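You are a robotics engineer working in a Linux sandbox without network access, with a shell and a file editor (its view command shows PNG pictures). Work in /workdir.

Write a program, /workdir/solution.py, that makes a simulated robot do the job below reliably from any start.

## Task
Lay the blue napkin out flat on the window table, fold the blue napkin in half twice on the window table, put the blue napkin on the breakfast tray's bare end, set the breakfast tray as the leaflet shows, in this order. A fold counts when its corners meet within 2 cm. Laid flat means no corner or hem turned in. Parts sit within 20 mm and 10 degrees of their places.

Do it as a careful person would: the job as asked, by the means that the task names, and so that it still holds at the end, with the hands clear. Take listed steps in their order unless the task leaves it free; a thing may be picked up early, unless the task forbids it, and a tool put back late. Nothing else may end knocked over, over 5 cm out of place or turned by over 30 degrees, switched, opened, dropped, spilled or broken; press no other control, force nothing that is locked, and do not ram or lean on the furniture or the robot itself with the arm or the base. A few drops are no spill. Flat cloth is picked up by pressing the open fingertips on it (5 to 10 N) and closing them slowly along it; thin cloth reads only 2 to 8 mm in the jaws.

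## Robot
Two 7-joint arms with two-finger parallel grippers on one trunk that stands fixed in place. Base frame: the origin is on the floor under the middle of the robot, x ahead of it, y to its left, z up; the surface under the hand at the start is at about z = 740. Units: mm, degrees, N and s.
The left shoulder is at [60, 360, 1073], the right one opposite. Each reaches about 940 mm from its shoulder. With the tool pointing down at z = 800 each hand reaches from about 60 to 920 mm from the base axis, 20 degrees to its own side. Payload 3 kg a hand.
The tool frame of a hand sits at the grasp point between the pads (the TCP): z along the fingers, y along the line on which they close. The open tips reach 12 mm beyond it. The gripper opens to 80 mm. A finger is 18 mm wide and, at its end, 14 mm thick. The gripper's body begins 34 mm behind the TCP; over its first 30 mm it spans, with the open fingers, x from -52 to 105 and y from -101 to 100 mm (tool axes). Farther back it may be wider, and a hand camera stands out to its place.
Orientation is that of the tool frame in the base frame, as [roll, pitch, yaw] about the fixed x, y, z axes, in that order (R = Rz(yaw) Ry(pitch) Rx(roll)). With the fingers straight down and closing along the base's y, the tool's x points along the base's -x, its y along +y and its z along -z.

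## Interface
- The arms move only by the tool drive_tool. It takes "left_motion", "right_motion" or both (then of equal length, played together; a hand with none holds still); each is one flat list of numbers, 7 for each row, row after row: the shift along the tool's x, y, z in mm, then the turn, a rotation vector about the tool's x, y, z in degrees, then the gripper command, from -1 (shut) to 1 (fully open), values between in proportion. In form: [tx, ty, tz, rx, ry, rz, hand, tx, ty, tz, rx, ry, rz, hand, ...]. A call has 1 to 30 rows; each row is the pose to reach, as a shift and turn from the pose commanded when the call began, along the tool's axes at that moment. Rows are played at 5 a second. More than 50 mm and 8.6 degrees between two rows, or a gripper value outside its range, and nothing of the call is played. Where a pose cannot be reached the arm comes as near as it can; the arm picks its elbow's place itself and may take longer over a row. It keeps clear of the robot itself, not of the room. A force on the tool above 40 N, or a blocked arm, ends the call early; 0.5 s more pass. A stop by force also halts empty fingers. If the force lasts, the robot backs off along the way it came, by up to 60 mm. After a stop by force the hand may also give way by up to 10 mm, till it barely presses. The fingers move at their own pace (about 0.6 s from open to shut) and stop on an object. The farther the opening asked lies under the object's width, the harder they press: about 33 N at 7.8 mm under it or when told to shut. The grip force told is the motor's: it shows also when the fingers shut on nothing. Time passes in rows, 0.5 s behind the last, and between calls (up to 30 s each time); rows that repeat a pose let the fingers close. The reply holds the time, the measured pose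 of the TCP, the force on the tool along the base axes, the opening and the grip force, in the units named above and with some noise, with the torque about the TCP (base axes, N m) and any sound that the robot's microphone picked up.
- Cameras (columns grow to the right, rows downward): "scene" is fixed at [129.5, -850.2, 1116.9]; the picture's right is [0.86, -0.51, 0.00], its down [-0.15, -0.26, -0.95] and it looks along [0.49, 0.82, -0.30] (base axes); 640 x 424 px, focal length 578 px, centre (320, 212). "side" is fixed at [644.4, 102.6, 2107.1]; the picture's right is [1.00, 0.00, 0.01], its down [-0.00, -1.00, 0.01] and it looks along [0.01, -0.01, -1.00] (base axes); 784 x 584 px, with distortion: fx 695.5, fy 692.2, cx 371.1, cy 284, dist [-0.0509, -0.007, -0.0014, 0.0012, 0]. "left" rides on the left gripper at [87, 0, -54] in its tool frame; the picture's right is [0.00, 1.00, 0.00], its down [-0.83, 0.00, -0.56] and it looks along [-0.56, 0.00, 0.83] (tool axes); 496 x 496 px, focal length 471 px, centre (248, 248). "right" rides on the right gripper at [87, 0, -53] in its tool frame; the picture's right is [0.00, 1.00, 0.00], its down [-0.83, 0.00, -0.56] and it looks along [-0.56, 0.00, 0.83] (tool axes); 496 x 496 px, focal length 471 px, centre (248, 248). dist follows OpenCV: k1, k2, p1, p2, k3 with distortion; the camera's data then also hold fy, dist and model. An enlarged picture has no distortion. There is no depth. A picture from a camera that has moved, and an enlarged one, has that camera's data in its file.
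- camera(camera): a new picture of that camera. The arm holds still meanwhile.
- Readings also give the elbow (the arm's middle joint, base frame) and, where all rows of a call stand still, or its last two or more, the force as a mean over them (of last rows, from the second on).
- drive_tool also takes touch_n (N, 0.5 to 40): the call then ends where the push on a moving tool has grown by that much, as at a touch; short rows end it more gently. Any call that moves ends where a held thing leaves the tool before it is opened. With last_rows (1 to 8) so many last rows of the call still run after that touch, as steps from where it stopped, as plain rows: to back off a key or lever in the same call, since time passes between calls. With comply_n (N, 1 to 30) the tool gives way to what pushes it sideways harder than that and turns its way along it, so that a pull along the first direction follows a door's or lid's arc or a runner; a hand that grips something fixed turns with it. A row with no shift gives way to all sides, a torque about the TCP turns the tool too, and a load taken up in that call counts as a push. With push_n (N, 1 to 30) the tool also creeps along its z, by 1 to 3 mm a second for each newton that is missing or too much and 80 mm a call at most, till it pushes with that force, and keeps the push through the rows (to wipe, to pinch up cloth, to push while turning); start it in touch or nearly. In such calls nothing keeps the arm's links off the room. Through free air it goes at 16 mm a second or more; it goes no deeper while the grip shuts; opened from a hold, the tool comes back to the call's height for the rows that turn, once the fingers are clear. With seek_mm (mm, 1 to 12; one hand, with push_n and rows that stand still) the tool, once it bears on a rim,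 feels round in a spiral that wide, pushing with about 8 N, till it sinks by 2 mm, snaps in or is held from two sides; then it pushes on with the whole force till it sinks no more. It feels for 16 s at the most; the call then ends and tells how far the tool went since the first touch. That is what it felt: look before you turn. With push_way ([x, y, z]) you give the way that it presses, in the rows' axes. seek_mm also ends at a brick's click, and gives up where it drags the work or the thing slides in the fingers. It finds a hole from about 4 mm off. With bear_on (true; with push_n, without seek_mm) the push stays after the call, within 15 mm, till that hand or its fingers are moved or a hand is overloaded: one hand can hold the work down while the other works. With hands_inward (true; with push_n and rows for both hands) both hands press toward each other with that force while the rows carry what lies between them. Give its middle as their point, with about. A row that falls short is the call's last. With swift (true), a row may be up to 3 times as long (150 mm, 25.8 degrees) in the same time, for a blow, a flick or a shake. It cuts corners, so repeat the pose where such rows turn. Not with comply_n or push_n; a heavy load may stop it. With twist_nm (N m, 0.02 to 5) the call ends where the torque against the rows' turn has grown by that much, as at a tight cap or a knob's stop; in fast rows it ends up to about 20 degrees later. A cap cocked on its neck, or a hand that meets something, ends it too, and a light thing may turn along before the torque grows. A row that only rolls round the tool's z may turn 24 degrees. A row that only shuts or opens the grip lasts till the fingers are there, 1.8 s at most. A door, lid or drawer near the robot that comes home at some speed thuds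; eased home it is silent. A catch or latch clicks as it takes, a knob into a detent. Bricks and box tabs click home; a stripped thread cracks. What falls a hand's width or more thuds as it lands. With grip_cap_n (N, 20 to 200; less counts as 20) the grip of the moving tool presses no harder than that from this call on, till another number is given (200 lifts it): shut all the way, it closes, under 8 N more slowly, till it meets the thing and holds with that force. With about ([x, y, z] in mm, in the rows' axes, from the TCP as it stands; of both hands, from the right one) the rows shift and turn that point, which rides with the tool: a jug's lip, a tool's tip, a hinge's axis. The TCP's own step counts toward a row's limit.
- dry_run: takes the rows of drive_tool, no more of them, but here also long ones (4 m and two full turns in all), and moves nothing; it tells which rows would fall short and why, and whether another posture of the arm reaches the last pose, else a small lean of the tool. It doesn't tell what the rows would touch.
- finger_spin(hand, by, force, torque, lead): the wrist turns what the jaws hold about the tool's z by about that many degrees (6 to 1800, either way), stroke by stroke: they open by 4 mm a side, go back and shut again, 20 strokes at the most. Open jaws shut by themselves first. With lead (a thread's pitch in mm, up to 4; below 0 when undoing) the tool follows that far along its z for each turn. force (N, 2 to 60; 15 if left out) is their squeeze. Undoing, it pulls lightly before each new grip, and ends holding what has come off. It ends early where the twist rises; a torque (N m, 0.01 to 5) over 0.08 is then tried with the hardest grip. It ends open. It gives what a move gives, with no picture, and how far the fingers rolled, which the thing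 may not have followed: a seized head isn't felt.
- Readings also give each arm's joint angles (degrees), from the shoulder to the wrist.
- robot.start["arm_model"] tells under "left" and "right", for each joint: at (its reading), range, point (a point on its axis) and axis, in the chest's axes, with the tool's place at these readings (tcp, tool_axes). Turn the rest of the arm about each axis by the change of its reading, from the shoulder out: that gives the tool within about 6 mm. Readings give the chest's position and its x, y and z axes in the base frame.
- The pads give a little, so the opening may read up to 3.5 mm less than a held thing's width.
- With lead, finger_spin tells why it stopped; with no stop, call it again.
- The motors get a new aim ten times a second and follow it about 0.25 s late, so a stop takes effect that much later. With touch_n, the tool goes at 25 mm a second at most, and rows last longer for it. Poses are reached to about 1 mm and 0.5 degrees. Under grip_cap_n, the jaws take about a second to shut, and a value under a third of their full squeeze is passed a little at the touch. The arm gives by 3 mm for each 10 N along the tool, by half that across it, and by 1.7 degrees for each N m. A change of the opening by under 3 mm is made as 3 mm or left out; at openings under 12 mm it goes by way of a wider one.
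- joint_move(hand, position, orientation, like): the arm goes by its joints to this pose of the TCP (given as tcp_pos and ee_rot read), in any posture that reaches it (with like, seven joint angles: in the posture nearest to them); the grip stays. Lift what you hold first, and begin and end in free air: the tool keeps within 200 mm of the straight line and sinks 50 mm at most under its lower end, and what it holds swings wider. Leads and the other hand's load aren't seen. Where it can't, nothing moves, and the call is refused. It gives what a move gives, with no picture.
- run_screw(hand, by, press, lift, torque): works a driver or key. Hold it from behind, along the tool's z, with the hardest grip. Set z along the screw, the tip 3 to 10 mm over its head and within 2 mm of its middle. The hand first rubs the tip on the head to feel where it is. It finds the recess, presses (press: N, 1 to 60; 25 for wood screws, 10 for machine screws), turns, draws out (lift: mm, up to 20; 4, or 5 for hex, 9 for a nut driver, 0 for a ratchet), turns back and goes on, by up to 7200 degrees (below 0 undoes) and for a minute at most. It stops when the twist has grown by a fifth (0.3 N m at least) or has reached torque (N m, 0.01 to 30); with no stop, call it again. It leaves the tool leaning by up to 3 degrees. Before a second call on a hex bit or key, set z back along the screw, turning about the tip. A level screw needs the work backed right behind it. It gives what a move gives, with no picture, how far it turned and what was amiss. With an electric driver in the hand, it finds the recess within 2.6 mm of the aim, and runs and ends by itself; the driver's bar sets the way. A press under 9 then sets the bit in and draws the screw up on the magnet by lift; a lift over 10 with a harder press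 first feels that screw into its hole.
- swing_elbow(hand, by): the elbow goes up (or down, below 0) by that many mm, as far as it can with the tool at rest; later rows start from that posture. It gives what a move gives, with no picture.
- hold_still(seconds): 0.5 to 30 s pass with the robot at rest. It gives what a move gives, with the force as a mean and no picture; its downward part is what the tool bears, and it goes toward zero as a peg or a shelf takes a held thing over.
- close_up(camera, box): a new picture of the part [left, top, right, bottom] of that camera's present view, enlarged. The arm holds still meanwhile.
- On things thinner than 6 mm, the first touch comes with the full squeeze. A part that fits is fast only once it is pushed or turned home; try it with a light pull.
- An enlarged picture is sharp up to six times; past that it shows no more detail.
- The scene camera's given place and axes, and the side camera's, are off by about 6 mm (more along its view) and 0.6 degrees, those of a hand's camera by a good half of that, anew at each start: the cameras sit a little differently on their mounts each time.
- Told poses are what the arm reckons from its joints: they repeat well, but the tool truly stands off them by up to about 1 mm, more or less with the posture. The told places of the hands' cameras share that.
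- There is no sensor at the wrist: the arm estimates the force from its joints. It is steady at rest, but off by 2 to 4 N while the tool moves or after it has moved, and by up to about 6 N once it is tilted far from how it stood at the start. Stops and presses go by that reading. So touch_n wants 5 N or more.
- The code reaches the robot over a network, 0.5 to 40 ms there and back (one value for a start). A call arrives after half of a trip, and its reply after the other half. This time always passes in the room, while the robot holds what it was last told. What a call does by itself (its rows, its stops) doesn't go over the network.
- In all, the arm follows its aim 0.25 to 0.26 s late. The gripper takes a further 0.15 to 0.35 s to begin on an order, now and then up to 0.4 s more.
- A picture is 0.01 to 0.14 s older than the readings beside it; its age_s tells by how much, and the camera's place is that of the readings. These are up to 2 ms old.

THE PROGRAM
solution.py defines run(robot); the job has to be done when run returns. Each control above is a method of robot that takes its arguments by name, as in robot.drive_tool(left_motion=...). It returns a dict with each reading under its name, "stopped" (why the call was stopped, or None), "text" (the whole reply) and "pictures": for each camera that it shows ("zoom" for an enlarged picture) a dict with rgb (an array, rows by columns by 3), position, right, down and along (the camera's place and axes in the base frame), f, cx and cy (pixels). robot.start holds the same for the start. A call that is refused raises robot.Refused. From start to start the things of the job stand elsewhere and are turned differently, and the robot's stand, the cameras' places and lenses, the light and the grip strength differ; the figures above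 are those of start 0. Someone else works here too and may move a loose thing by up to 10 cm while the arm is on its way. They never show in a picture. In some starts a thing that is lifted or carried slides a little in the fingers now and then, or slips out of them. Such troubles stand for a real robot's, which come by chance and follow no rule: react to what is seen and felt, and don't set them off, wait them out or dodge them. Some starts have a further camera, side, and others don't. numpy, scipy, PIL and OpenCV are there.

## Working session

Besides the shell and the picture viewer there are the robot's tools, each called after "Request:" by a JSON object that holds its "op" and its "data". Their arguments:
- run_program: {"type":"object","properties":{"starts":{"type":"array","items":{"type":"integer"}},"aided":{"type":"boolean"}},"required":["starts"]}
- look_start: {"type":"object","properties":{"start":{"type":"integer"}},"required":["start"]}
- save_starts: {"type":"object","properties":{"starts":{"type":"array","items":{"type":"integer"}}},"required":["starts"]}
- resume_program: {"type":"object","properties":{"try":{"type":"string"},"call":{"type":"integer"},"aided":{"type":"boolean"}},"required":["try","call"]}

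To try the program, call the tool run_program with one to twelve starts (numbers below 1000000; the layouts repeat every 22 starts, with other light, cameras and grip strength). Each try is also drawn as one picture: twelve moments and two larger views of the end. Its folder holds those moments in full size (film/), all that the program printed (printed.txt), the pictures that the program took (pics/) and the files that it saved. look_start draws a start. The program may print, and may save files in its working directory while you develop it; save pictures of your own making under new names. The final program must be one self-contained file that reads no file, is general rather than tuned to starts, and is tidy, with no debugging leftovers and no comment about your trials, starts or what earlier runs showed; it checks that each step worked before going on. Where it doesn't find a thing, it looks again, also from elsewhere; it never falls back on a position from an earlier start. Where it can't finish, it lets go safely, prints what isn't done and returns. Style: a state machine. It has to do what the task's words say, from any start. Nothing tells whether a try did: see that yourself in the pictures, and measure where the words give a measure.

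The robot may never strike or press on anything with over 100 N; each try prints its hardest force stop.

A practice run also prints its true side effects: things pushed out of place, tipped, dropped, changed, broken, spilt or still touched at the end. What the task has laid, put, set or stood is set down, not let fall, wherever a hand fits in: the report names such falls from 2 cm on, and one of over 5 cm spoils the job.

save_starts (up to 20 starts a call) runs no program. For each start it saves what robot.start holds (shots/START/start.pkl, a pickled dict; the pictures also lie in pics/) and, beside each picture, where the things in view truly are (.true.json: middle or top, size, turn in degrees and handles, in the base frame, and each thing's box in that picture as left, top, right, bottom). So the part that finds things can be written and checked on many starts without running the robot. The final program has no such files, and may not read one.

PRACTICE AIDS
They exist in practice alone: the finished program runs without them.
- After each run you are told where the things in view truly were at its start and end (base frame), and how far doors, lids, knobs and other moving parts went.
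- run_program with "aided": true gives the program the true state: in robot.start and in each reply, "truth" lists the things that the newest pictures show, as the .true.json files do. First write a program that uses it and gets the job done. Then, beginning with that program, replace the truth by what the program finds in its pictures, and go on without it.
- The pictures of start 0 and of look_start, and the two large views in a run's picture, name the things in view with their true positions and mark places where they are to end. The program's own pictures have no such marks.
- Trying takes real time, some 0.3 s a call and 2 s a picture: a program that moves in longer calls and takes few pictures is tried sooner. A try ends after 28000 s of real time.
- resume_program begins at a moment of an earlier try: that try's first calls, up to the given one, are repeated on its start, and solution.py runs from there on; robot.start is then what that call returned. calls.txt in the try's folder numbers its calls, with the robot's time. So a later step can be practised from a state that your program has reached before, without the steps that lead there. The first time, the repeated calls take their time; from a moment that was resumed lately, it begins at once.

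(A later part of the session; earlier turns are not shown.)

```bash
cd /workdir; cat src/h_job.py; cat src/b_arms.py
```

```text
# ---------------------------------------------------------------- the job

class Job:
    """A state machine: each state is a method that acts, checks the result and gives the next state.
    After a setback it goes on with `self.recovery`."""

    MOST_VISITS = 80

    def __init__(self, robot):
        self.arms = Arms(robot)
        self.place = Workplace(self.arms)
        self.draper = Draper(self.place)
        self.left, self.right = (Handler(hand, self.place) for hand in HANDS)
        self.troubles = (Setback, robot.Refused)
        self.visits = Counter()
        self.recovery = self.survey
        self.outline = self.sheet = self.tip = self.part = None
        self.turned = self.napkin_set = False
        self.folds = self.stalls = self.slides = self.strokes = self.tries = self.best_area = self.searches = 0

    def run(self, state):
        while state:
            name = state.__name__
            self.visits[name] += 1
            if self.visits[name] > self.MOST_VISITS:
                return self.give_up()
            if dev_stop(self, name): return #D
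            try:
                state = state()
            except self.troubles as trouble:
                log('SETBACK', trouble, hands()) #D
                print(f"{name}: {trouble}")
                state = self.recovery

    def give_up(self):
        for release in (self.left.put_aside, self.right.put_aside, self.draper.put_down, self.finish):
            try:
                release()
            except self.troubles as trouble:
                print(f"give_up: {trouble}")
        steps = [("lay the napkin out flat", self.folds > 0), ("fold the napkin twice", self.folds == 2),
                 ("put the napkin on the tray", self.napkin_set)]
        steps += [(f"set the {shape.name} in its place", self.place.is_set(shape)) for shape in LEAFLET]
        print("Not done:", "; ".join(step for step, done in steps if not done) or "the last check")

    def finish(self):
        if self.place.edge and not any(map(self.draper.holds, HANDS)):
            self.place.withdraw(*HANDS)

    def survey(self):
        arms, place = self.arms, self.place
        aside = (0, 120, -120)[(self.visits["survey"] - 1) % 3]
        arms.move({hand: [Pose((450, 330 * SIDE[hand] + aside, 1150))] for hand in HANDS})
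        for hand in HANDS:
            arms.calibrate(hand)
        place.see_edge(place.see_tray())
        place.withdraw(*HANDS)
        for hand in HANDS:
            arms.calibrate(hand)
        place.see_edge(place.see_tray())
        for attempt in range(3):
            if len(place.things) < len(LEAFLET):
                place.see_crockery(place.zones(attempt)[0])
        log('survey edge', place.edge, 'mid', round(place.middle), 'lane', round(place.lane)) #D
        self.recovery = self.release_napkin
        return self.inspect_napkin

    # ------------------------------------------------------------ napkin

    def inspect_napkin(self):
        self.outline = self.draper.overview()
        return self.judge_napkin

    def inspect_tray(self):
        self.outline = self.draper.tray_view()
        return self.judge_napkin

    def judge_napkin(self):
        sheet = self.sheet = Sheet(self.outline)
        log('TRAY' if self.place.tray.covers(sheet.centre) else f'LOOK {self.folds}', sheet_text(sheet), cloth()) #D
        if self.folds == 2 and sheet.is_square():
            if self.place.tray.covers(sheet.centre):
                return self.settle_napkin
            return self.move_napkin if self.turned else self.turn_square
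        if self.folds == 1 and sheet.is_strip():
            return self.fold_again if sheet.size[0] > sheet.size[1] else self.turn_strip
        hanging = self.outline.points[:, 0].min() < self.place.edge and self.slides < 2
        if hanging and self.folds and not self.place.tray.covers(sheet.centre):
            return self.pull_in
        self.folds = 0
        if hanging:
            return self.slide_napkin
        if sheet.is_flat():
            return self.fold_once
        if sheet.size.min() < CLOTH - 15:
            return self.take_hem
        near, far = sheet.cuts[[0, 3]].max(), sheet.cuts[[1, 2]].max()
        if far > 13 and far > near:
            self.tip = sheet.corners[3 if sheet.cuts[1] > sheet.cuts[2] else 0]
            return self.take_corner
        return self.smooth_corner if 11 < near < 60 and self.strokes < 2 else self.take_hem

    def slide_napkin(self):
        self.slides += 1
        far = [hem for hem in self.outline.hems() if hem.inward[0] < -0.8 and hem.length > 225]
        if not far:
            return self.take_hem
        self.draper.slide(far[0])
        return self.inspect_napkin

    def pull_in(self):
        self.slides += 1
        self.draper.pull_in(self.sheet)
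        return self.inspect_napkin

    def smooth_corner(self):
        self.strokes += 1
        self.draper.smooth(self.sheet, max((0, 3), key=lambda index: self.sheet.cuts[index]))
        return self.inspect_napkin

    def take_hem(self):
        """Lifting the napkin by a hem frees what is turned in on the opposite side."""
        area = len(self.outline.points)
        self.stalls = 0 if area > 1.02 * self.best_area else self.stalls + 1
        self.best_area = max(area, self.best_area)
        hems = [hem for hem in self.outline.hems() if hem.length > (200 if area > 0.55 * CLOTH ** 2 else 290)
                and abs(hem.inward[0]) > 0.7 and min(hem.left[0], hem.right[0]) > self.place.edge]
        hems.sort(key=lambda hem: -hem.length + 12 * hem.inward[0])
        log('hems', [(round(h.length), round(azimuth(h.inward))) for h in hems], 'stalls', self.stalls) #D
        if self.stalls < 2:
            for hem in hems[::-1] if self.stalls else hems:
                if self.draper.take_hem(self.outline, hem):
                    return self.lay_toward if hem.inward[0] > 0 else self.lay_away
        return self.take_corner

    def take_corner(self):
        """Takes the tip that is known to be a corner, or else the likeliest tips in turn."""
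        spots = self.outline.tips() + [Spot(self.outline.points.mean(0) + vec(0, 30), vec(0, -1))]
        if self.tip is None:
            first = (self.visits["take_corner"] - 1) % min(3, len(spots))
            spots = spots[first:] + spots[:first]
        else:
            spots.sort(key=lambda spot: norm(spot.point - self.tip) > 45)
        self.tries = self.stalls = self.best_area = 0
        if not self.draper.pinch_rim("left", spots):
            raise Setback("the pinch has missed the napkin")
        return self.draw_out

    def draw_out(self):
        """A napkin that hangs from a corner is long, and the opposite corner trails. If that lies
        doubled, the napkin is drawn again with a twist."""
        from_corner = self.tip is not None
        self.draper.draw_out((0, 65, -55)[self.tries])
        self.outline = self.draper.watch()
        self.tip, length = self.draper.trailing_tip(self.outline)
        spots = self.draper.side_spots(self.outline, self.tip)
        doubled = self.outline.wedge(self.tip, 100)[0] < 70
        spread = bool(spots) and norm(spots[0].point - self.tip) > 140 and not doubled
        log('drawn span', round(length), 'wedge', round(self.outline.wedge(self.tip, 100)[0]), 'side', round(norm(spots[0].point - self.tip)) if spots else 0, hands(), cloth()) #D
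        self.tries += 1
        if length < (322 if from_corner and (doubled or self.tries > 1) else 352):
            return self.release_napkin
        if not spread and self.tries < 3:
            return self.draw_out
        self.tries = 0
        return self.take_side if spread or (length > 352 and not doubled) else self.release_napkin

    def take_side(self):
        spot = self.draper.pinch_rim("right", self.draper.side_spots(self.outline, self.tip), turn=45)
        if spot is None:
            self.outline = self.draper.watch()
            return self.again(self.take_side)
        log('side', round(norm(spot.point - self.tip)), I(spot.point)) #D
        self.tries, self.tip = 0, None
        self.draper.open_up()
        return self.take_neighbour

    def take_neighbour(self):
        if self.draper.pinch_rim("right", self.draper.neighbour_spots(self.draper.watch()), turn=50):
            return self.lay_toward
        return self.again(self.take_neighbour)

    def again(self, state):
        self.tries += 1
        return state if self.tries < 3 else self.release_napkin

    def lay_toward(self):
        self.slides = self.strokes = 0
        self.draper.lay_toward()
        return self.inspect_napkin

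    def lay_away(self):
        self.slides = self.strokes = 0
        self.draper.lay_away()
        return self.inspect_napkin

    def release_napkin(self):
        self.draper.put_down()
        return self.inspect_napkin

    def fold_once(self):
        self.draper.fold(self.sheet)
        self.folds, self.slides, self.tip = 1, 0, None
        return self.inspect_napkin

    def turn_strip(self):
        self.draper.crease(self.sheet, HANDS)
        self.draper.turn(self.sheet)
        return self.inspect_napkin

    def fold_again(self):
        self.draper.fold(self.sheet)
        self.folds, self.slides, self.turned = 2, 0, False
        return self.inspect_napkin

    def turn_square(self):
        self.draper.crease(self.sheet, ["left"])
        self.draper.turn_round(self.sheet)
        self.turned = True
        return self.inspect_napkin

    def move_napkin(self):
        self.place.withdraw(*HANDS)
        self.place.see_tray()
        self.draper.shift(self.sheet, self.place.bare_end())
        return self.inspect_tray

    def settle_napkin(self):
        """Slides the napkin to the middle of the bare end, square with the tray."""
        self.place.see_tray()
        goal, angle = self.place.bare_end(), azimuth(self.place.tray.along) - azimuth(self.sheet.along)
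        self.napkin_set = norm(self.sheet.centre - goal) < (12 if self.napkin_set else 8) and abs(angle) < 6
        if self.napkin_set:
            self.recovery = self.release_part
            return self.finish if all(map(self.place.is_set, LEAFLET)) else self.inspect_setting
        self.draper.shove(self.sheet, {"left": vec(0, 0)}, goal, angle)
        return self.inspect_tray if self.recovery == self.release_napkin else self.inspect_setting

    # ------------------------------------------------------------ crockery

    def inspect_setting(self):
        place = self.place
        place.withdraw(*HANDS)
        place.see_tray()
        if place.mats:
            place.see_crockery(place.zones()[3])
        else:
            place.see_mats(place.zones(self.visits["inspect_setting"] - 1)[3])
        return self.choose_part

    def choose_part(self):
        due = [shape for shape in LEAFLET if not self.place.is_set(shape)]
        if not due:
            return self.review
        if due[0] not in self.place.things or (len(self.place.things) < len(LEAFLET) and self.searches < 2):
            return self.find_parts
        self.searches, self.part = 0, due[0]
        return self.uncover_part if self.place.covered(self.part) else self.set_part

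    def find_parts(self):
        if self.searches % 2:
            self.place.mirages.clear()
        for zone in self.place.zones(self.searches)[:3]:
            if len(self.place.things) < len(LEAFLET):
                self.place.see_crockery(zone)
        self.searches += 1
        return self.choose_part if self.searches < 7 else self.give_up

    def set_part(self):
        """The left hand sets the part in its place. What it cannot get at is first put in the middle of the table."""
        place, shape = self.place, self.part
        ways = [(self.left, True, Handler.WORST), (self.left, False, Handler.WORST), (self.right, False, Handler.WORST)]
        if place.things[shape].place[1] < place.middle - 110:
            place.see_crockery(place.zones()[0])
            ways = [(self.left, True, 8), ways[2], ways[0], ways[1]]
        if shape not in place.things:
            return self.find_parts
        for handler, final, limit in ways:
            if handler.transfer(shape, (lambda _: [place.goal(shape)]) if final else place.rests, limit):
                return self.inspect_setting if final else self.choose_part
        place.doubt(shape)
        raise Setback(f"neither hand can take the {shape.name}")

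    def uncover_part(self):
        if not self.left.transfer(PARTNER[self.part], self.place.rests):
            raise Setback(f"the {self.part.name} cannot be freed")
        return self.inspect_setting

    def release_part(self):
        self.left.put_aside()
        self.right.put_aside()
        return self.inspect_setting

    def review(self):
        """The napkin has to be in its place still."""
        self.sheet = Sheet(self.draper.tray_view())
        log('REVIEW', sheet_text(self.sheet), cloth()) #D
        self.napkin_set = self.napkin_set and self.sheet.size.min() > CLOTH / 2 - 20
        return self.settle_napkin if self.sheet.size.min() > CLOTH / 2 - 20 else self.give_up


def run(robot):
    job = Job(robot)
    job.run(job.survey)


# ---------------------------------------------------------------- arms

FINGER_EDGE = np.array([(7.2, 13, 11.2), (7.2, 0, 11.2), (5.3, 0, 12.2), (2.0, 0, 12.6), (1.7, 0, 10.7), (-2.5, 0, 12.6),
                        (-6.3, 0, 12.2), (-8.5, 0, 10.7), (-9.6, 0, 8.8), (-9.9, 0, 6.1), (-6.6, 0, 2.2),
                        (-9.2, 0, 1.6), (-9.0, 0, -5.2)])
HAND_BODY = np.vstack([block((-26, -13, 0, 13, 26), np.linspace(-102, 102, 15), (-34,)),
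                       block((-33, 33), np.linspace(-102, 102, 15), (-46, -70)),
                       block((-52,), (-15, 15), (-42, -70)),
                       [(x, y, z) for x, z in ((50, -50), (70, -50), (80, -43), (90, -36), (98, -47), (105, -57), (84, -72))
                        for y in (-22, 0, 22)]])


def finger(opening, side, margin=0.0):
    """Points on a finger, in the tool frame."""
    wide = (-10 - margin, 0, 10 + margin)
    return np.vstack([block(wide, side * (opening / 2 + vec(-margin, thick + margin)), (z,))
                      for z, thick in ((12 + margin, 14), (0, 16), (-12, 20), (-24, 24), (-34, 27))])


class Arms:
    """Both arms: readings, reach and smooth moves through waypoints."""

    WRIST_BACK, WRIST_ASIDE, STRETCH = 207.0, 88.0, 703.0
    ROW_TURN = 8.0
    ROLL_RANGE = (-112.0, 202.0)

    def __init__(self, robot):
        self.robot = robot
        self.now = dict(robot.start)
        self.shoulder = {h: vec(60, 360 * SIDE[h], 1073) for h in HANDS}
        for hand, model in robot.start.get("arm_model", {}).items():
            self.shoulder[hand] = vec(*model["point"][0]) + robot.start["chest position"]
        self.mount_error = {h: np.zeros(3) for h in HANDS}
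        self.finger_views = {h: [] for h in HANDS}
        self.opening = {h: 0.0 if self.now[h + "_grip_force"] > 5 else self.width(h) for h in HANDS}

    def call(self, control, **arguments):
        reply = getattr(self.robot, control)(**arguments)
        self.now.update(reply)
        return reply

    def look(self, hand, area=None):
        """A picture of the hand's camera; with `area`, one enlarged to the box around these points."""
        pose = self.pose(hand)
        shift = pose.axes @ self.mount_error[hand]
        view = View(self.call("camera", camera=hand)["pictures"][hand], shift)
        if area is not None:
            pixels = np.clip(view.pixels(area), 0, view.size)
            box = [int(n) for n in (*pixels.min(0), *pixels.max(0))]
            if min(box[2] - box[0], box[3] - box[1]) > 60:
                view = View(self.call("close_up", camera=hand, box=box)["pictures"]["zoom"], shift)
        for side in (-1, 1):
            view.hide(pose.carry(finger(self.width(hand), side, 1.5)))
        return view

    def calibrate(self, hand):
        """Finds how far the camera sits off its told place, from where it sees the open fingertips."""
        pose = self.pose(hand)
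        self.finger_views[hand].append((View(self.call("camera", camera=hand)["pictures"][hand]), pose))
        pieces = [(a + (b - a) * t + vec(0, self.width(hand) / 2, 0), b - a) for a, b in zip(FINGER_EDGE, FINGER_EDGE[1:])
                  for t in np.arange(0.5, norm(b - a)) / norm(b - a)]
        points, tangents = (np.vstack([part, part * (1, -1, 1)]) for part in map(np.array, zip(*pieces)))

        def score(errors, blur):
            total = 0
            for view, seen_from in self.finger_views[hand]:
                edge = seen_from.carry(points - errors[:, None])
                total += view.edge_match(edge, np.cross(edge - view.origin, tangents @ seen_from.axes.T), blur)
            return total / len(self.finger_views[hand])

        error = np.zeros(3)
        for blur, stride in ((6, 3.5), (2, 1.2), (0.7, 0.4)):
            error, match = climb(lambda errors: score(errors, blur), error, np.eye(3) * stride, rounds=7, count=200)
        if match > 0.3:
            self.mount_error[hand] = error
        return match

    def width(self, hand):
        return float(self.now[hand + "_width"])

    def force(self, hand):
        return np.array(self.now[hand + "_force"], float)

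    def bearing(self, hand, p):
        return azimuth(p[:2] - self.shoulder[hand][:2])

    def pose(self, hand):
        p = np.array(self.now[hand + "_tcp_pos"], float)
        axes = Rotation.from_euler("xyz", self.now[hand + "_ee_rot"], degrees=True).as_matrix()
        wrist_roll = self.now[hand + "_joint angles"][6]
        return Pose.from_axes(p, axes, self.bearing(hand, p) + SIDE[hand] * wrist_roll)

    def stretch(self, hand, pose):
        """The distance from shoulder to wrist that the pose asks for."""
        fingers = pose.axes[:, 2]
        arm = pose.p - self.WRIST_BACK * fingers - self.shoulder[hand]
        along = arm @ fingers
        return float(np.hypot(along, norm(arm - along * fingers) - self.WRIST_ASIDE))

    def can_roll(self, hand, pose):
        roll = SIDE[hand] * (self.bearing(hand, pose.p) - pose.yaw)
        return self.ROLL_RANGE[0] <= roll <= self.ROLL_RANGE[1]

    def reachable(self, hand, pose):
        return self.stretch(hand, pose) <= self.STRETCH and self.can_roll(hand, pose)

    def apart(self, one, other):
        """Whether two hands, with their wrists, have room beside each other in these poses."""
        wrists = [pose.p - np.outer((150, 200, 250), pose.axes[:, 2]) for pose in (one, other)]
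        bodies = [pose.carry(HAND_BODY) for pose in (one, other)]
        return (distance.cdist(*wrists).min() > 195 and distance.cdist(*bodies).min() > 25
                and min(distance.cdist(wrists[0], bodies[1]).min(), distance.cdist(wrists[1], bodies[0]).min()) > 95)

    def within_reach(self, hand, pose):
        """The pose, leant outward as far as the arm needs to get there."""
        outward = heading(self.bearing(hand, pose.p))

        def leant(angle):
            return Pose(pose.p, pose.yaw, pose.lean + outward * angle)

        def excess(angle):
            return self.stretch(hand, leant(angle)) - self.STRETCH - 3

        if excess(0) <= 0:
            return pose
        most = max(5.0, 55.0 - pose.lean @ outward)
        return leant(optimize.brentq(excess, 0, most, xtol=0.05) if excess(most) < 0 else most)

    def rows_along(self, routes, speed, ease):
        """Cuts the routes into rows of bounded length; the hands pass their waypoints together."""
        hands = list(routes)
        fine = {h: [self.pose(h)] for h in hands}
        last = {h: fine[h][0] for h in hands}
        for leg in range(max(len(route) for route in routes.values())):
            ends = {h: routes[h][min(leg, len(routes[h]) - 1)] for h in hands}
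            count = 1 + int(max(max(norm(ends[h].p - last[h].p) / 8, abs(ends[h].yaw - last[h].yaw) / 2,
                                    norm(ends[h].lean - last[h].lean) / 2) for h in hands))
            for h in hands:
                fine[h] += [self.within_reach(h, last[h].toward(ends[h], (i + 1) / count))
                            for i in range(count)]
            last = ends
        cost = np.max([[max(norm(b.p - a.p) / (speed / 5),
                            (abs(b.yaw - a.yaw) ** 2 + norm(b.lean - a.lean) ** 2) ** 0.5 / (self.ROW_TURN - 0.8))
                        for a, b in zip(fine[h], fine[h][1:])] for h in hands], 0)
        done = np.concatenate([[0], np.cumsum(cost + 1e-9)])
        count = max(1, int(np.ceil(done[-1])) + ease)
        index = np.arange(count)
        weights = np.minimum(1, np.minimum(index + 1, count - index) / (ease + 1))
        while weights.sum() < done[-1]:
            weights = np.insert(weights, len(weights) // 2, 1.0)
        marks = np.interp(np.cumsum(weights) / weights.sum() * done[-1], done, np.arange(len(done)))
        lower = np.minimum(marks.astype(int), len(done) - 2)
        return {h: [fine[h][i].toward(fine[h][i + 1], m - i) for i, m in zip(lower, marks)] for h in hands}

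    def play(self, rows, openings, **options):
        """Plays poses and openings row by row; gives the reason of an early stop, if any."""
        count = len(next(iter(rows.values())))
        for first in range(0, count, 30):
            motions = {}
            for hand, poses in rows.items():
                here = self.pose(hand)
                numbers = []
                for pose, opening in zip(poses[first:first + 30], openings[hand][first:first + 30]):
                    turn = Rotation.from_matrix(here.axes.T @ pose.axes).as_rotvec(degrees=True)
                    numbers += [*(here.axes.T @ (pose.p - here.p)), *turn, np.clip(opening / 40 - 1, -1, 1)]
                    self.opening[hand] = opening
                motions[hand + "_motion"] = [float(n) for n in numbers]
            reply = self.call("drive_tool", **motions, **options)
            if reply["stopped"]:
                return reply["stopped"]
        return None

    def move(self, routes, speed=220.0, ease=1, opening=None, dwell=0, **options):
        """Moves one or both hands through their waypoints. `opening` maps a hand to the
        width that it takes on the way."""
        rows = self.rows_along(routes, speed, ease)
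        rows = {h: poses + poses[-1:] * dwell for h, poses in rows.items()}
        openings = {h: [(opening or {}).get(h, self.opening[h])] * len(rows[h]) for h in rows}
        return self.play(rows, openings, **options)

    def twisted(self, hand):
        """Whether the arm has left the posture that the reach model assumes."""
        joints = self.now[hand + "_joint angles"]
        return abs(joints[2]) > 60 or abs(joints[4]) > 90 or joints[5] < 0

    def swing(self, hand, pose, level=False):
        """Takes an empty hand to the pose by its joints, with the elbow up and the wrist in its
        usual posture or, for level fingers, turned over. Tells whether there was a way."""
        turn = -SIDE[hand] * self.bearing(hand, pose.p - self.WRIST_BACK * pose.axes[:, 2])
        like = (turn - 5, 35, 10, 140, -135, 70, 85) if level else (turn, 0, 0, 115, 0, 65, SIDE[hand] * pose.yaw + turn)
        try:
            self.call("joint_move", hand=hand, position=pose.p.tolist(), like=[float(angle) for angle in like],
                      orientation=Rotation.from_matrix(pose.axes).as_euler("xyz", degrees=True).tolist())
        except self.robot.Refused as refusal:
            log('  REFUSED', hand, refusal, hands(), I(self.now[hand + "_joint angles"])) #D
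            return False
        return True

    def grip(self, hands, widths, **options):
        """Steps the jaws of the given hands through the widths, standing still."""
        rows = {h: [self.pose(h)] * len(widths) for h in hands}
        return self.play(rows, {h: list(widths) for h in hands}, **options)
```

```bash
cd /workdir; cat src/a_base.py; cat src/c_cloth.py; sed -n 1,175p src/e_table.py
```

```text
import itertools
from collections import Counter, namedtuple
from functools import cached_property

import cv2
import numpy as np
from scipy import ndimage, optimize
from scipy.spatial import distance
from scipy.spatial.transform import Rotation

HANDS = ("left", "right")
SIDE = {"left": 1.0, "right": -1.0}
OTHER = {"left": "right", "right": "left"}
TABLE = 740.0


class Setback(Exception):
    """A step has not come out as it should."""


# ---------------------------------------------------------------- geometry

def vec(*values):
    return np.array(values, float)


def norm(v):
    return float(np.linalg.norm(v))


def unit(v):
    return np.asarray(v, float) / max(norm(v), 1e-9)


def units(vectors):
    return vectors / (np.linalg.norm(vectors, axis=-1, keepdims=True) + 1e-9)


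def heading(degrees):
    return vec(np.cos(np.radians(degrees)), np.sin(np.radians(degrees)))


def azimuth(v):
    return float(np.degrees(np.arctan2(v[1], v[0])))


def across(v):
    return vec(-v[1], v[0])


def wrap(angle, period=360.0):
    return (angle + period / 2) % period - period / 2


def at(xy, z):
    return vec(xy[0], xy[1], z)


def ramp(values, low, high):
    return np.clip((values - low) / (high - low), 0, 1)


def ring(xy, radius, z, count=16):
    angles = np.linspace(0, 2 * np.pi, count, endpoint=False)
    return np.c_[xy[0] + radius * np.cos(angles), xy[1] + radius * np.sin(angles), np.full(count, z)]


def block(xs, ys, zs):
    return np.array(list(itertools.product(xs, ys, zs)), float)


def spin(degrees):
    c, s = heading(degrees)
    return np.array([(c, -s, 0), (s, c, 0), (0, 0, 1)])


def slope(direction):
    """The angle of a unit vector from the vertical, as a horizontal vector."""
    return unit(direction[:2]) * np.degrees(np.arccos(np.clip(direction[2], -1, 1)))


class Pose:
    """A hand pose: the fingers point down, roll by `yaw` about the vertical (0: they
    close along y, the camera is on the robot's side) and then lean by |lean| degrees
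    toward the horizontal direction `lean`."""

    DOWN = np.diag([-1.0, 1.0, -1.0])

    def __init__(self, p, yaw=0.0, lean=(0.0, 0.0)):
        self.p = np.array(p, float)
        self.yaw = float(yaw)
        self.lean = np.array(lean, float)

    @staticmethod
    def swing(lean):
        return Rotation.from_rotvec([lean[1], -lean[0], 0.0], degrees=True).as_matrix()

    @classmethod
    def from_axes(cls, p, axes, near_yaw):
        lean = -slope(-axes[:, 2])
        yaw = azimuth(-(cls.swing(lean).T @ axes)[:, 0])
        return cls(p, near_yaw + wrap(yaw - near_yaw), lean)

    @cached_property
    def axes(self):
        return self.swing(self.lean) @ spin(self.yaw) @ self.DOWN

    def carry(self, points):
        """Points of the tool frame in the base frame."""
        return self.p + points @ self.axes.T

    def moved(self, shift):
        return Pose(self.p + shift, self.yaw, self.lean)

    def raised(self, height):
        return self.moved(vec(0, 0, height))

    def placed(self, p):
        return Pose(p, self.yaw, self.lean)

    def toward(self, other, t):
        return Pose(self.p + (other.p - self.p) * t, self.yaw + (other.yaw - self.yaw) * t,
                    self.lean + (other.lean - self.lean) * t)


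def climb(score, start, steps, rounds=5, count=150):
    """The arguments near `start` with the highest score, by a narrowing random search
    that begins with the rows of `steps` as its strides."""
    random = np.random.default_rng(0)
    offset, scatter = np.zeros(len(steps)), np.eye(len(steps))
    for size in [4 * count] + [count] * (rounds - 1):
        tries = np.vstack([offset, random.multivariate_normal(offset, scatter, size)])
        scores = score(start + tries @ steps)
        leaders = tries[np.argsort(-scores)[:count // 10]]
        scatter = 0.25 * scatter + 0.75 * np.cov(leaders.T)
        offset = leaders[0]
    return start + offset @ steps, float(scores.max())


# ---------------------------------------------------------------- pictures

def disc(radius):
    return cv2.getStructuringElement(cv2.MORPH_ELLIPSE, (2 * radius + 1, 2 * radius + 1))


def lookup(image, pixels):
    return cv2.remap(image, np.ascontiguousarray(pixels, np.float32), None, cv2.INTER_LINEAR)


def largest_patch(mask):
    labels, _ = ndimage.label(mask)
    return labels == 1 + np.argmax(np.bincount(labels.ravel(), minlength=2)[1:])


class View:
    """A picture, the model of the camera that took it, and its colours and edges."""

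    def __init__(self, picture, shift=0.0):
        self.rgb = picture["rgb"]
        self.origin = np.array(picture["position"], float) + shift
        self.axes = np.array([picture["right"], picture["down"], picture["along"]], float)
        self.focal = float(picture["f"])
        self.centre = vec(picture["cx"], picture["cy"]) - 0.5
        self.size = vec(self.rgb.shape[1], self.rgb.shape[0])
        self.free = np.ones(self.rgb.shape[:2], np.float32)
        red, green, blue = cv2.split(np.log(cv2.GaussianBlur(self.rgb.astype(np.float32), (0, 0), 0.7) + 6))
        warm, pale = red - green, green - blue
        self.colours = {
            "yellow": ramp(pale - warm, 0.18, 0.36),
            "brown": ramp(warm, 0.2, 0.3) * ramp(pale, 0.3, 0.42) * ramp(pale - warm, 0.42, 0.28),
            "white": ramp(np.abs(warm + pale), 0.44, 0.24),
            "blue": ramp(-warm - pale, -0.05, 0.2),
            "red": ramp(warm - pale, 0.0, 0.1),
            "cork": ramp(pale - warm, 0.0, 0.1),
        }
        self.channels = cv2.merge([(red + green + blue) / 3, 1.5 * warm, 1.5 * pale])
        self.fields = {}

    def pixels(self, points):
        local = (np.asarray(points, float) - self.origin) @ self.axes.T
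        return local[..., :2] / np.maximum(local[..., 2:], 1.0) * self.focal + self.centre

    def scale(self, point):
        """Pixels to the millimetre at that point."""
        return self.focal / norm(point - self.origin)

    def hide(self, body):
        """Leaves out the part of the picture that a convex body (a cloud of points) covers."""
        if ((body - self.origin) @ self.axes[2]).min() > 20:
            cv2.fillConvexPoly(self.free, cv2.convexHull(self.pixels(body).astype(np.int32)), 0.0)

    def field(self, blur):
        """Each pixel's edge direction, as a doubled angle, scaled to 1 on the crest of an edge."""
        if blur not in self.fields:
            smooth = cv2.GaussianBlur(self.channels, (0, 0), 0.7)
            du, dv = (cv2.Sobel(smooth, cv2.CV_32F, *order) / 8 for order in ((1, 0), (0, 1)))
            crest = cv2.dilate((du * du + dv * dv).sum(2), disc(2)) + 0.02 ** 2
            field = cv2.merge([(du * du - dv * dv).sum(2) / crest, (2 * du * dv).sum(2) / crest])
            self.fields[blur] = cv2.GaussianBlur(field, (0, 0), blur) * np.float32(np.hypot(1, blur))
        return self.fields[blur]

    def edge_match(self, points, normals, blur):
        """How well each row of outline points lies on edges of the picture. The normals are
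        those of the planes through the camera that touch the outline there."""
        pixels = self.pixels(points)
        u, v = np.moveaxis(units(normals @ self.axes[:2].T), -1, 0)
        field, free = lookup(self.field(blur), pixels), lookup(self.free, pixels) * normals.any(-1)
        match = field[..., 0] * (u * u - v * v) + field[..., 1] * 2 * u * v
        return (match * free).sum(1) / np.maximum(free.sum(1), 0.5 * free.shape[1])

    def colour_match(self, points, colour):
        pixels = self.pixels(points)
        free = lookup(self.free, pixels)
        return (lookup(self.colours[colour], pixels) * free).sum(1) / np.maximum(free.sum(1), 0.4 * free.shape[1])


class TopView:
    """A picture redrawn as seen from above on a level surface; rows run along x, columns along y."""

    def __init__(self, view, low, high, z, cell=1.0):
        self.low, self.cell = np.array(low, float), cell
        self.xy = np.moveaxis(np.mgrid[low[0]:high[0]:cell, low[1]:high[1]:cell], 0, -1)
        self.pixels = view.pixels(np.dstack([self.xy, np.full(self.xy.shape[:2], z)]))
        self.seen = self.sample(view.free) > 0.99

    def sample(self, image):
        return lookup(image, self.pixels)

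    def value(self, grid, xy):
        index = (np.atleast_2d(xy) - self.low) / self.cell
        return ndimage.map_coordinates(grid.astype(np.float32), np.moveaxis(index, -1, 0), order=0)


# ---------------------------------------------------------------- seeing the napkin

CLOTH = 325.0
Spot = namedtuple("Spot", "point inward")


class Hem(namedtuple("Hem", "left right inward")):
    """A straight stretch of the napkin's rim; its ends are named as seen from the robot."""

    @property
    def length(self):
        return norm(self.left - self.right)


class Outline(TopView):
    """The napkin's outline on a level surface."""

    def __init__(self, view, low, high, z):
        super().__init__(view, low, high, z)
        smooth = cv2.GaussianBlur(view.rgb.astype(np.float32), (0, 0), 0.8)
        self.blueness = self.sample((smooth[..., 2] - smooth[..., 0]) / (smooth.sum(2) + 30))
        values = self.blueness[self.seen]
        if (values > 0.08).sum() < 1500 or (values < 0).sum() < 1500:
            raise Setback("the napkin is not in sight")
        level = np.clip((np.percentile(values[values > 0.08], 70) + np.median(values[values < 0])) / 2, 0.01, 0.09)
        blue = cv2.morphologyEx(((self.blueness > level) & self.seen).astype(np.uint8), cv2.MORPH_OPEN, disc(2))
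        joined = cv2.morphologyEx(np.pad(blue, 20), cv2.MORPH_CLOSE, disc(15))[20:-20, 20:-20]
        self.mask = ndimage.binary_fill_holes(largest_patch(joined))
        self.points = self.xy[self.mask]
        if len(self.points) < 2500:
            raise Setback("the napkin is not in sight")
        self.contour = cv2.findContours(self.mask.astype(np.uint8), cv2.RETR_EXTERNAL, cv2.CHAIN_APPROX_NONE)[0][0]
        self.rim = self.contour[:, 0, ::-1] + self.low
        clear = cv2.erode(np.pad(self.seen.astype(np.uint8), 1), disc(4))[1:-1, 1:-1]
        self.sure = self.value(clear, self.rim) > 0

    def wedge(self, tip, radius=24.0):
        """The outline's angle at a point of its rim, and the direction into the cloth."""
        offsets = self.points - tip
        near = offsets[np.hypot(*offsets.T) < radius]
        return 360 * len(near) / (np.pi * radius ** 2), unit(near.mean(0) if len(near) else offsets.mean(0))

    def spot(self, point, radius=24.0):
        return Spot(point, self.wedge(point, radius)[1])

    def tips(self):
        """The outline's tips, those most like a corner first."""
        kernel = disc(22).astype(np.float32)
        share = cv2.filter2D(self.mask.astype(np.float32), -1, kernel / kernel.sum(), borderType=cv2.BORDER_CONSTANT)
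        rim = self.rim[self.sure]
        angles, found = 360 * self.value(share, rim), []
        for i in np.argsort(angles):
            if angles[i] < 150 and all(norm(rim[i] - rim[j]) > 35 for j in found):
                found.append(i)
        return [self.spot(rim[i]) for i in sorted(found, key=lambda i: abs(angles[i] - 75))]

    def hems(self):
        """The straight stretches of the rim that run with the napkin's stripes, the longest first."""
        slopes = (cv2.Sobel(self.blueness, cv2.CV_32F, 0, 1) + 1j * cv2.Sobel(self.blueness, cv2.CV_32F, 1, 0))[self.mask]
        vertices = cv2.approxPolyDP(self.contour, 5, True)[:, 0, ::-1] + self.low
        found = []
        for a, b in zip(vertices, np.roll(vertices, -1, 0)):
            if norm(b - a) < 70:
                continue
            run = np.array([a, (a + b) / 2, b])
            for _ in range(2):
                middle = run.mean(0)
                along = np.linalg.svd(run - middle, full_matrices=False)[2][0]
                beside = np.abs((self.rim - middle) @ across(along))
                start = np.argmin(np.hypot(*(self.rim - middle).T))
                order = np.roll(np.arange(len(beside)), -start)
                close = (beside < 9)[order] & self.sure[order]
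                run = self.rim[order[np.minimum.accumulate(close) | np.minimum.accumulate(close[::-1])[::-1]]]
                if len(run) < 50:
                    break
            else:
                inward = across(along) * np.sign(self.wedge(self.rim[start])[1] @ across(along))
                along = across(inward) * (1 if inward[0] > 0 else -1)
                reach, inset = (run - middle) @ along, (run - middle) @ inward
                depth, place = (self.points - middle) @ inward, (self.points - middle) @ along
                band = slopes[(depth > 8) & (depth < 70) & (place > reach.min() + 8) & (place < reach.max() - 8)]
                band = band / complex(*along)
                with_stripes = (band ** 4 / (np.abs(band) ** 2 + 1e-9)).real.sum() / ((np.abs(band) ** 2).sum() + 1e-9)
                if with_stripes > 0.45:
                    found.append(Hem(run[np.argmax(reach - 0.5 * inset)], run[np.argmin(reach + 0.5 * inset)], inward))
        found.sort(key=lambda hem: -hem.length)
        return [hem for i, hem in enumerate(found) if all(hem.inward @ other.inward < 0.95 for other in found[:i])]


class Sheet:
    """The rectangle that the napkin covers: `along` is its axis nearest to x, `size` its usual
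    extents along and across that axis and `span` its greatest."""

    def __init__(self, outline):
        box = cv2.boxPoints(cv2.minAreaRect(outline.points.astype(np.float32))).astype(float)
        self.along = heading(wrap(azimuth(box[1] - box[0]), 90))
        self.axes = np.array([self.along, across(self.along)])
        self.local = outline.points @ self.axes.T
        self.bounds = np.array([self.extent(axis, self.local) for axis in (0, 1)])
        self.centre, self.size = self.bounds.mean(1) @ self.axes, self.bounds[:, 1] - self.bounds[:, 0] + 1
        self.span = np.ptp(self.local, axis=0) + 1
        self.whole = bool(outline.sure.mean() > 0.98)
        rim = outline.rim @ self.axes.T
        self.dent = float(np.minimum(rim - self.bounds[:, 0], self.bounds[:, 1] - rim).min(1).max())
        ways = np.array([(-1, -1), (1, -1), (1, 1), (-1, 1)])
        corners = [outline.points[np.argmax(self.local @ way)] for way in ways]
        self.corners = self.centre + (ways * self.size / 2) @ self.axes
        self.cuts = vec(*((self.corners[i] - corners[i]) @ unit(ways[i] @ self.axes) for i in range(4)))
        self.sides = [norm(corners[i] - corners[i - 1]) for i in range(4)]
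        self.diagonals = [norm(corners[i] - corners[i + 2]) for i in range(2)]

    @staticmethod
    def extent(axis, local):
        """Where most lines of points along that axis begin and end."""
        lines = np.round(local[:, 1 - axis]).astype(int)
        return vec(*(np.median(extreme(local[:, axis], lines, np.unique(lines))) for extreme in (ndimage.minimum, ndimage.maximum)))

    def is_flat(self):
        return (self.whole and self.size.min() > CLOTH - 10 and min(self.sides) > CLOTH - 20 and self.dent < 14
                and self.cuts.max() < 13 and np.ptp(self.diagonals) < 22)

    def is_strip(self):
        return ((np.sort(self.size) > (CLOTH / 2 - 12, CLOTH - 15)).all()
                and (np.sort(self.span) < (CLOTH / 2 + 22, CLOTH + 27)).all())

    def is_square(self):
        return self.size.min() > CLOTH / 2 - 12 and self.span.max() < CLOTH / 2 + 25


# ---------------------------------------------------------------- the workplace

Zone = namedtuple("Zone", "hand pose low high")


class Workplace:
    """What is known of the table: its front edge, the tray with its mats, and the crockery."""

    BOARD = 22.0

    def __init__(self, arms):
        self.arms = arms
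        self.tray = None
        self.mats = {}
        self.things = {}
        self.mirages = []
        self.edge = self.middle = self.far = None

    def lookout(self, hand):
        """Where a hand waits out of the way, with its side of the table in view."""
        return Pose((490, self.tray.centre[1] - 10, 1100) if hand == "left" else (470, self.middle - 320, 1120))

    def rise(self, *hands):
        """Lifts the hands to where they can swing freely."""
        poses = {hand: self.arms.pose(hand) for hand in hands}
        routes = {hand: [pose.placed(at(pose.p, TABLE + 230))] for hand, pose in poses.items() if pose.p[2] < TABLE + 220}
        if routes:
            self.arms.move(routes)

    def untwist(self, *hands):
        """Brings empty hands to their lookouts with the arms in their usual postures."""
        self.rise(*hands)
        for hand in [hand for hand in sorted(hands, reverse=True) if not self.arms.swing(hand, self.lookout(hand))]:
            self.arms.swing(hand, self.lookout(hand).moved(vec(80, 60 * SIDE[hand], -40)))

    def approach(self, goals, opening):
        """Takes empty hands to their goals by a way above everything on the table; one after the
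        other where they would be in each other's way."""
        arms = self.arms

        def route(hand):
            here, goal = arms.pose(hand), goals[hand]
            safe = TABLE + 115 if norm((goal.p - here.p)[:2]) > 40 else 0
            return [here.raised(max(0, safe - here.p[2])), goal.raised(max(0, safe - goal.p[2])), goal]

        def astray():
            return [hand for hand in goals if norm(arms.pose(hand).p - goals[hand].p) > 12
                    or norm(arms.pose(hand).axes - goals[hand].axes) > 0.2 or abs(arms.opening[hand] - opening) > 1]

        self.untwist(*filter(arms.twisted, goals))
        routes = {hand: route(hand) for hand in astray()}
        if len(routes) == 2 and all(map(arms.apart, *arms.rows_along(routes, 220, 0).values())):
            arms.move(routes, opening=dict.fromkeys(routes, opening))
        for _ in range(2):
            for hand in sorted(astray(), key=lambda hand: SIDE[hand] * (arms.pose(hand).p[1] - goals[hand].p[1])):
                arms.move({hand: route(hand)}, opening={hand: opening})

    def withdraw(self, *hands, **poses):
        self.approach({hand: poses.get(hand) or self.lookout(hand) for hand in hands}, 80)

    def clearance(self, pose, openings, obstacles, load=None):
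        """The least distance from a hand at any of the openings, and from what it carries, to the things around."""
        body = pose.carry(HAND_BODY)
        points = np.vstack([body] + [pose.carry(finger(opening, side)) for opening in openings for side in (-1, 1)])
        floor = np.where(body[:, 0] < self.edge - 12, 0, TABLE + np.where(body[:, 1] < self.middle - 165, self.BOARD, 8))
        room = min((body[:, 2] - floor).min(), self.far + 10 - points[:, 0].max(), self.tray.rim_gap(points))
        if load:
            points = np.vstack([points, load.points()])
        return min([room] + [thing.gap(points) for thing in obstacles])

    def floor(self, xy):
        return Tray.FLOOR if self.tray.covers(xy) else TABLE

    @property
    def lane(self):
        """The middle of the free part of the table between the crockery and the tray."""
        crockery = max([self.middle - 185] + [thing.place[1] + thing.shape.radius for thing in self.others()])
        return min((crockery + self.tray.low[1]) / 2, self.middle + 25)

    def see_tray(self):
        view = self.arms.look("left")
        tray = Tray(view)
        if not (300 < tray.length < 430 and 200 < tray.width < 300):
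            raise Setback("the tray is not wholly in sight")
        self.tray = tray
        return view

    def see_edge(self, view):
        """The table's front edge: where the dark floor gives way to the underside of the light top."""
        top = TopView(view, (380, self.tray.low[1] - 100), (self.tray.low[0] - 8, self.tray.high[1]), TABLE - 30)
        light = np.median(top.sample(view.channels[..., 0]), 1)
        rise = (light[8:] - light[:-8]) * top.seen.mean(1).round()[:-8]
        self.edge = float(top.xy[np.argmax(rise) + 4, 0, 0])
        self.middle, self.far = self.tray.low[1] - 200, self.tray.high[0] + 35

    def bare_end(self):
        return self.tray.point((113, 0))

    def zones(self, attempt=0):
        """The crockery's side, the middle of the table, the tray and the tray's end with the mats,
        each with the pose to see it from; that is another one at each attempt."""
        aside = vec(*((0, 0, 0), (70, -45, -40), (35, 60, -20))[attempt % 3])
        near, far, tray = self.edge, self.far - 20, self.tray
        mats = np.array([tray.point(local) for local in itertools.product((190, 375), (-125, 125))])
        return [Zone(hand, pose.moved(aside), np.array(low), np.array(high)) for hand, pose, low, high in (
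            ("right", self.lookout("right"), (near, self.middle - 530), (far, self.middle - 110)),
            ("left", Pose((near, self.middle + 10, 1120)), (near, self.middle - 190), (far, tray.low[1] + 20)),
            ("left", self.lookout("left"), tray.low - 30, tray.high + 30),
            ("left", self.lookout("left"), mats.min(0), mats.max(0)))]

    def view(self, zone):
        self.withdraw(*HANDS, **{zone.hand: zone.pose})
        return self.arms.look(zone.hand, block(*zip(zone.low, zone.high), (TABLE, TABLE + 60)))

    def see_mats(self, zone):
        """The leaflet puts the bowl on the big mat, the egg cup on the small mat at the tray's end
        and the butter pot on the other."""
        view = self.view(zone)
        big, *smalls = (shape.search(view, zone.low, zone.high, Tray.FLOOR, sink=0.5, tilting=0) for shape in (BIG_MAT, *SMALL_MATS))
        smalls = sorted(sum(smalls, []), key=lambda mat: -mat.score)
        smalls = smalls[:1] + [mat for mat in smalls if norm(mat.place - smalls[0].place) > 45][:1]
        log('mats', [(I(m.place), round(m.score, 2)) for m in big[:1] + smalls]) #D
        if not big or len(smalls) < 2:
            raise Setback("the mats are not all in sight")
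        inner, outer = sorted((self.tray.local(mat.place[:2]) for mat in smalls), key=lambda local: local[0])
        self.mats = {BOWL: self.tray.local(max(big, key=lambda mat: mat.score).place[:2]), CUP: outer, POT: inner}

    def see_crockery(self, zone):
        """Looks for the parts that should be in a zone and for those that are missing. What
        is covered goes where the egg or lid on it has gone."""
        view, choices, seats = self.view(zone), [], {}
        for shape in [shape for shape in LEAFLET if not self.covered(shape)]:
            known, floors = self.things.get(shape), [TABLE + 6]
            if known and not ((zone.low < known.place[:2]) & (known.place[:2] < zone.high)).all():
                continue
            if self.stacked(shape):
                seats[shape] = known.at_height(0)[2]
                floors.append(seats[shape])
            again = known and shape.fit(view, self.things.pop(shape).state, play=3, sink=1, tilting=8)
            if again and norm(again.place - known.place) < 7 and norm(again.tilt - known.tilt) < 8:
                again = Thing(shape, known.state, again.score)
            fits, least = ([again], again.score + 0.15) if again and again.score > 0.38 else ([], 0)
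            if least < 0.65:
                fits += [fit for floor in floors for fit in shape.search(view, zone.low, zone.high, floor) if fit.score > least]
            choices.append(fits)
        found = tell_apart([list(filter(self.credible, fits)) for fits in choices])
        self.things.update(found)
        for shape, seat in seats.items():
            if shape in found and not self.stacked(shape) and found[shape].at_height(0)[2] > seat - 7:
                self.things[PARTNER[shape]] = PARTNER[shape].standing(found[shape].place, self.floor(found[shape].place))
        log('crockery', *[show(t) for t in found.values()]) #D

    def others(self, *shapes):
        return [thing for shape, thing in self.things.items() if shape not in shapes]

    def credible(self, thing):
        """Whether the part can be where it seems to be: short of the far things, and in nothing else's place."""
        rivals = self.others(thing.shape, PARTNER.get(thing.shape)) + [seen for seen in self.mirages if seen.shape is thing.shape]
        return thing.place[0] < self.far - 20 and all(norm(thing.place - rival.place) > 24 for rival in rivals)

    def doubt(self, shape):
        """Forgets where a part seemed to be, and for a while does not believe that place again."""
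        self.mirages.append(self.things.pop(shape))

    def stacked(self, shape):
        """Whether the part and its partner are one on the other."""
        pair = [self.things.get(part) for part in (shape, PARTNER.get(shape))]
        return all(pair) and norm((pair[0].place - pair[1].place)[:2]) < 18

    def covered(self, shape):
        return shape not in SEAT_HEIGHTS and self.stacked(shape)

    def goal(self, shape):
```

```bash
cd /workdir; cat dev/harness.py; cat dev/e14.py; cat dev/e8.py; cat dev/e15.py; cat dev/mk.py; cat dev/lg.sh; ls dev
```

```text
import os,pickle,time
_f=open('log.txt','a'); _A=[None]; _n=[0]; _T={}
START=int(os.getcwd().split('start')[-1]) if 'start' in os.getcwd() else 0
I=lambda v:' '.join(str(int(round(x))) for x in np.ravel(v))
TN={'bowl':'coffee bowl','egg cup':'egg cup','egg':'boiled egg','butter pot':'butter pot','lid':'butter pot lid'}
def show(t):
    if t is None: return 'none'
    s=f"{t.shape.name}[{I(t.place)} t{norm(t.tilt):.0f} s{t.score:.2f}"; tr=_T.get(TN.get(t.shape.name))
    if tr: s+=f" err {' '.join(f'{x:.1f}' for x in t.at_height(t.shape.height/2)-tr['centre'])} T{tr['tilt']}"
    return s+']'
_same=[None,0]
def log(*a):
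    if a[0]=='SETBACK':
        key=(str(a[1]),round(_A[0].now['clock']/3)); _same[:]=key,(_same[1]+1 if key==_same[0] else 0)
        if _same[1]>2: raise SystemExit('stuck')
    b=_A[0]; print(f"#{_n[0]} {b.now['clock']:.0f}s",*a,file=_f,flush=True)
def hands():
    b=_A[0]; return ' '.join(f"{h[0].upper()}[{I(b.pose(h).p)}|{b.pose(h).yaw:.0f}] w{b.width(h)} fz{b.force(h)[2]:.0f}" for h in HANDS)
def cloth():
    n=_T.get('blue napkin'); return ('| '+', '.join(I(c) for c in n['own_corners'])+f" open {n['lies_open']}") if n else ''
def true_corners(): return np.array(_T['blue napkin']['own_corners'],float)
def save(name,rgb): cv2.imwrite(f'{name}{_n[0]:03d}.png',np.ascontiguousarray(rgb[...,::-1]))
_fixed={}
def zoom(P,half,c='scene'):
    b=_A[0]
    if c not in _fixed: _fixed[c]=(b.robot.start.get('pictures') or {}).get(c) or b.call('camera',camera=c)['pictures'][c]
    k=View(_fixed[c]); u=k.pixels(P); r=half*k.scale(np.array(P,float)); W,H=k.size
    try: b.call('close_up',camera=c,box=[int(v) for v in[max(0,u[0]-r),max(0,u[1]-r),min(W,u[0]+r),min(H,u[1]+r)]])
    except b.robot.Refused: pass
_call=Arms.call; _init=Arms.__init__
def init(s,robot):
    _init(s,robot); _A[0]=s
    for t in robot.start.get('truth') or []: _T[t['name']]=t
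def call(s,control,**a):
    r=_call(s,control,**a); _n[0]+=1
    for t in r.get('truth') or []: _T[t['name']]=t
    if r.get('stopped') and 'as much as was asked' not in r['stopped']: log('  STOP',r['stopped'],hands())
    if control=='drive_tool':
        extra=[l for l in r['text'].split('\n') if not l.startswith(('clock','left_','right_','chest','left joints','right joints','stopped','stops so far'))]
        if extra: log('  NOTE',extra)
    for k,p in (r.get('pictures') or {}).items():
        pickle.dump(dict(pic=p,truth=list(_T.values()),cam=a.get('camera'),mount=dict(s.mount_error),now={k:v for k,v in s.now.items() if k not in('pictures','truth','arm_model','text')}),open(f'p{_n[0]:03d}_{k}.pkl','wb'))
    return r
Arms.call=call; Arms.__init__=init
def keep(o,v):
    im=o.sample(v.rgb); im[~o.seen]//=3; im[o.mask&~ndimage.binary_erosion(o.mask)]=(255,0,0); save('o',im)
def gaps():
    if 'blue napkin' not in _T: return ''
    c=true_corners(); return I(sorted(norm(c[i]-c[j]) for i in range(4) for j in range(i)))
def sheet_text(s): return f"size {I(s.size)} span {I(s.span)} sides {I(s.sides)} diag {I(s.diagonals)} cuts {I(s.cuts)} dent {s.dent:.0f} c {I(s.centre)} a{azimuth(s.along):.0f} flat {s.is_flat()} gaps {gaps()}"
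LIMIT=260
def dev_stop(job,name):
    return name in('take_hem','take_corner') and job.arms.now['clock']>LIMIT
def restore(robot,rundir):
    """A Job whose survey is taken from an earlier run's pictures."""
    import glob
    job=Job(robot); w=job.place; a=job.arms
    fn=f'/workdir/runs/{rundir}/survey.pkl'
    if not os.path.exists(fn):
        fs=sorted(glob.glob(f'/workdir/runs/{rundir}/p*.pkl')); ds=[pickle.load(open(f,'rb')) for f in fs[:9]]
        k=[i for i,d in enumerate(ds) if d['cam']=='right'][2]-1
        d=ds[k]; a.mount_error=d['mount']
        def view(d,h):
            ax=Rotation.from_euler('xyz',d['now'][h+'_ee_rot'],degrees=True).as_matrix(); return View(d['pic'],ax@d['mount'][h])
        v=view(d,'left'); w.tray=Tray(v); w.see_edge(v); v=view(ds[k+2],'right')
        th=tell_apart([s.search(v,w.zones()[0].low,w.zones()[0].high,TABLE+6) for s in (BOWL,CUP,EGG,POT,LID)])
        pickle.dump((d['mount'],w.tray.__dict__,w.edge,w.middle,w.far,{s.name:(t.state,t.score) for s,t in th.items()}),open(fn,'wb'))
    a.mount_error,td,w.edge,w.middle,w.far,th=pickle.load(open(fn,'rb'))
    w.tray=Tray.__new__(Tray); w.tray.__dict__.update(td)
    w.things={s:Thing(s,*th[s.name]) for s in (BOWL,CUP,EGG,POT,LID) if s.name in th}
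    job.recovery=job.release_napkin
    return job
def variant():
    """Pops the next line of dev/queue.txt."""
    L=open('/workdir/dev/queue.txt').read().strip().split('\n'); open('/workdir/dev/queue.txt','w').write('\n'.join(L[1:]))
    print('variant',L[0]); return eval(L[0])
def rel():
    c=true_corners(); return ' '.join('(%d %d %d)'%tuple(q-at(c.mean(0),741)) for q in c)
def look(d,tag,tray=False):
    o=d.tray_view() if tray else d.overview(); s=Sheet(o); log(tag,sheet_text(s),cloth()); return s
def sides():
    c=true_corners(); o=np.argsort(c[:,0]); near,far=o[:2],o[2:]
    return near[np.argsort(-c[near,1])], far[np.argsort(-c[far,1])]
def dev_stop(job,name): return name=='inspect_setting' or (name in('take_hem','take_corner') and job.arms.now['clock']>480) or job.arms.now['clock']>800
def run(robot):
    j=restore(robot,f'{_RUN}_start{START}'); d=j.draper
    log('edge',j.place.edge); j.folds=variant(); j.run(j.inspect_napkin)
_RUN=open('/workdir/dev/RUN').read().strip()
def dev_stop(job,name): return name in('take_hem','take_corner')
_c2=Arms.call
def call2(s,control,**a):
    r=_c2(s,control,**a)
    if abs(s.pose('left').lean[0])>60: log(control,hands(),I(s.now['left_joint angles']),'/',I(s.now['right_joint angles']))
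    return r
Arms.call=call2
def dev_stop(job,name): return name in('take_hem','take_corner','release_napkin') or job.folds==2
import sys
parts=sys.argv[1].split(',')
s=''.join(f"exec(compile(open('/workdir/src/{p}.py').read(),'{p}','exec'))\n" for p in parts)
s+="".join(f"exec(compile(open('/workdir/dev/{p}.py').read(),'{p}','exec'))\n" for p in ['harness']+sys.argv[2:])
open('/workdir/solution.py','w').write(s)
#!/bin/bash
# lg.sh RUNDIR [from-line] : compact log
tail -n +${2:-1} /workdir/runs/$1/log.txt | sed -E 's/ sides [0-9 ]+diag [0-9 ]+/ /; s/ flat (True|False)//; s/ open [0-9.]+$//' | cut -c1-${W:-200} | head -${N:-45}
RUN
__pycache__
at.py
calib.pkl
col.py
crop.py
cs.py
ct.py
data.py
dbg.py
dr.py
e1.py
e10.py
e11.py
e12.py
e13.py
e14.py
e15.py
e2.py
e3.py
e4.py
e5.py
e6.py
e7.py
e8.py
e9.py
eg.py
eg2.py
exp.py
exp009.py
exp013.py
expa.py
expc.py
fake.py
fb.py
fc.py
fing.py
fitt.py
fk.py
fk2.py
fs.py
fx.py
harness.py
ik.py
lg.sh
lib.py
mk.py
mont.py
new.py
off.py
pk.py
prof.py
queue.txt
show.py
srch.py
sum.py
t.py
trayt.py
truth.py
```

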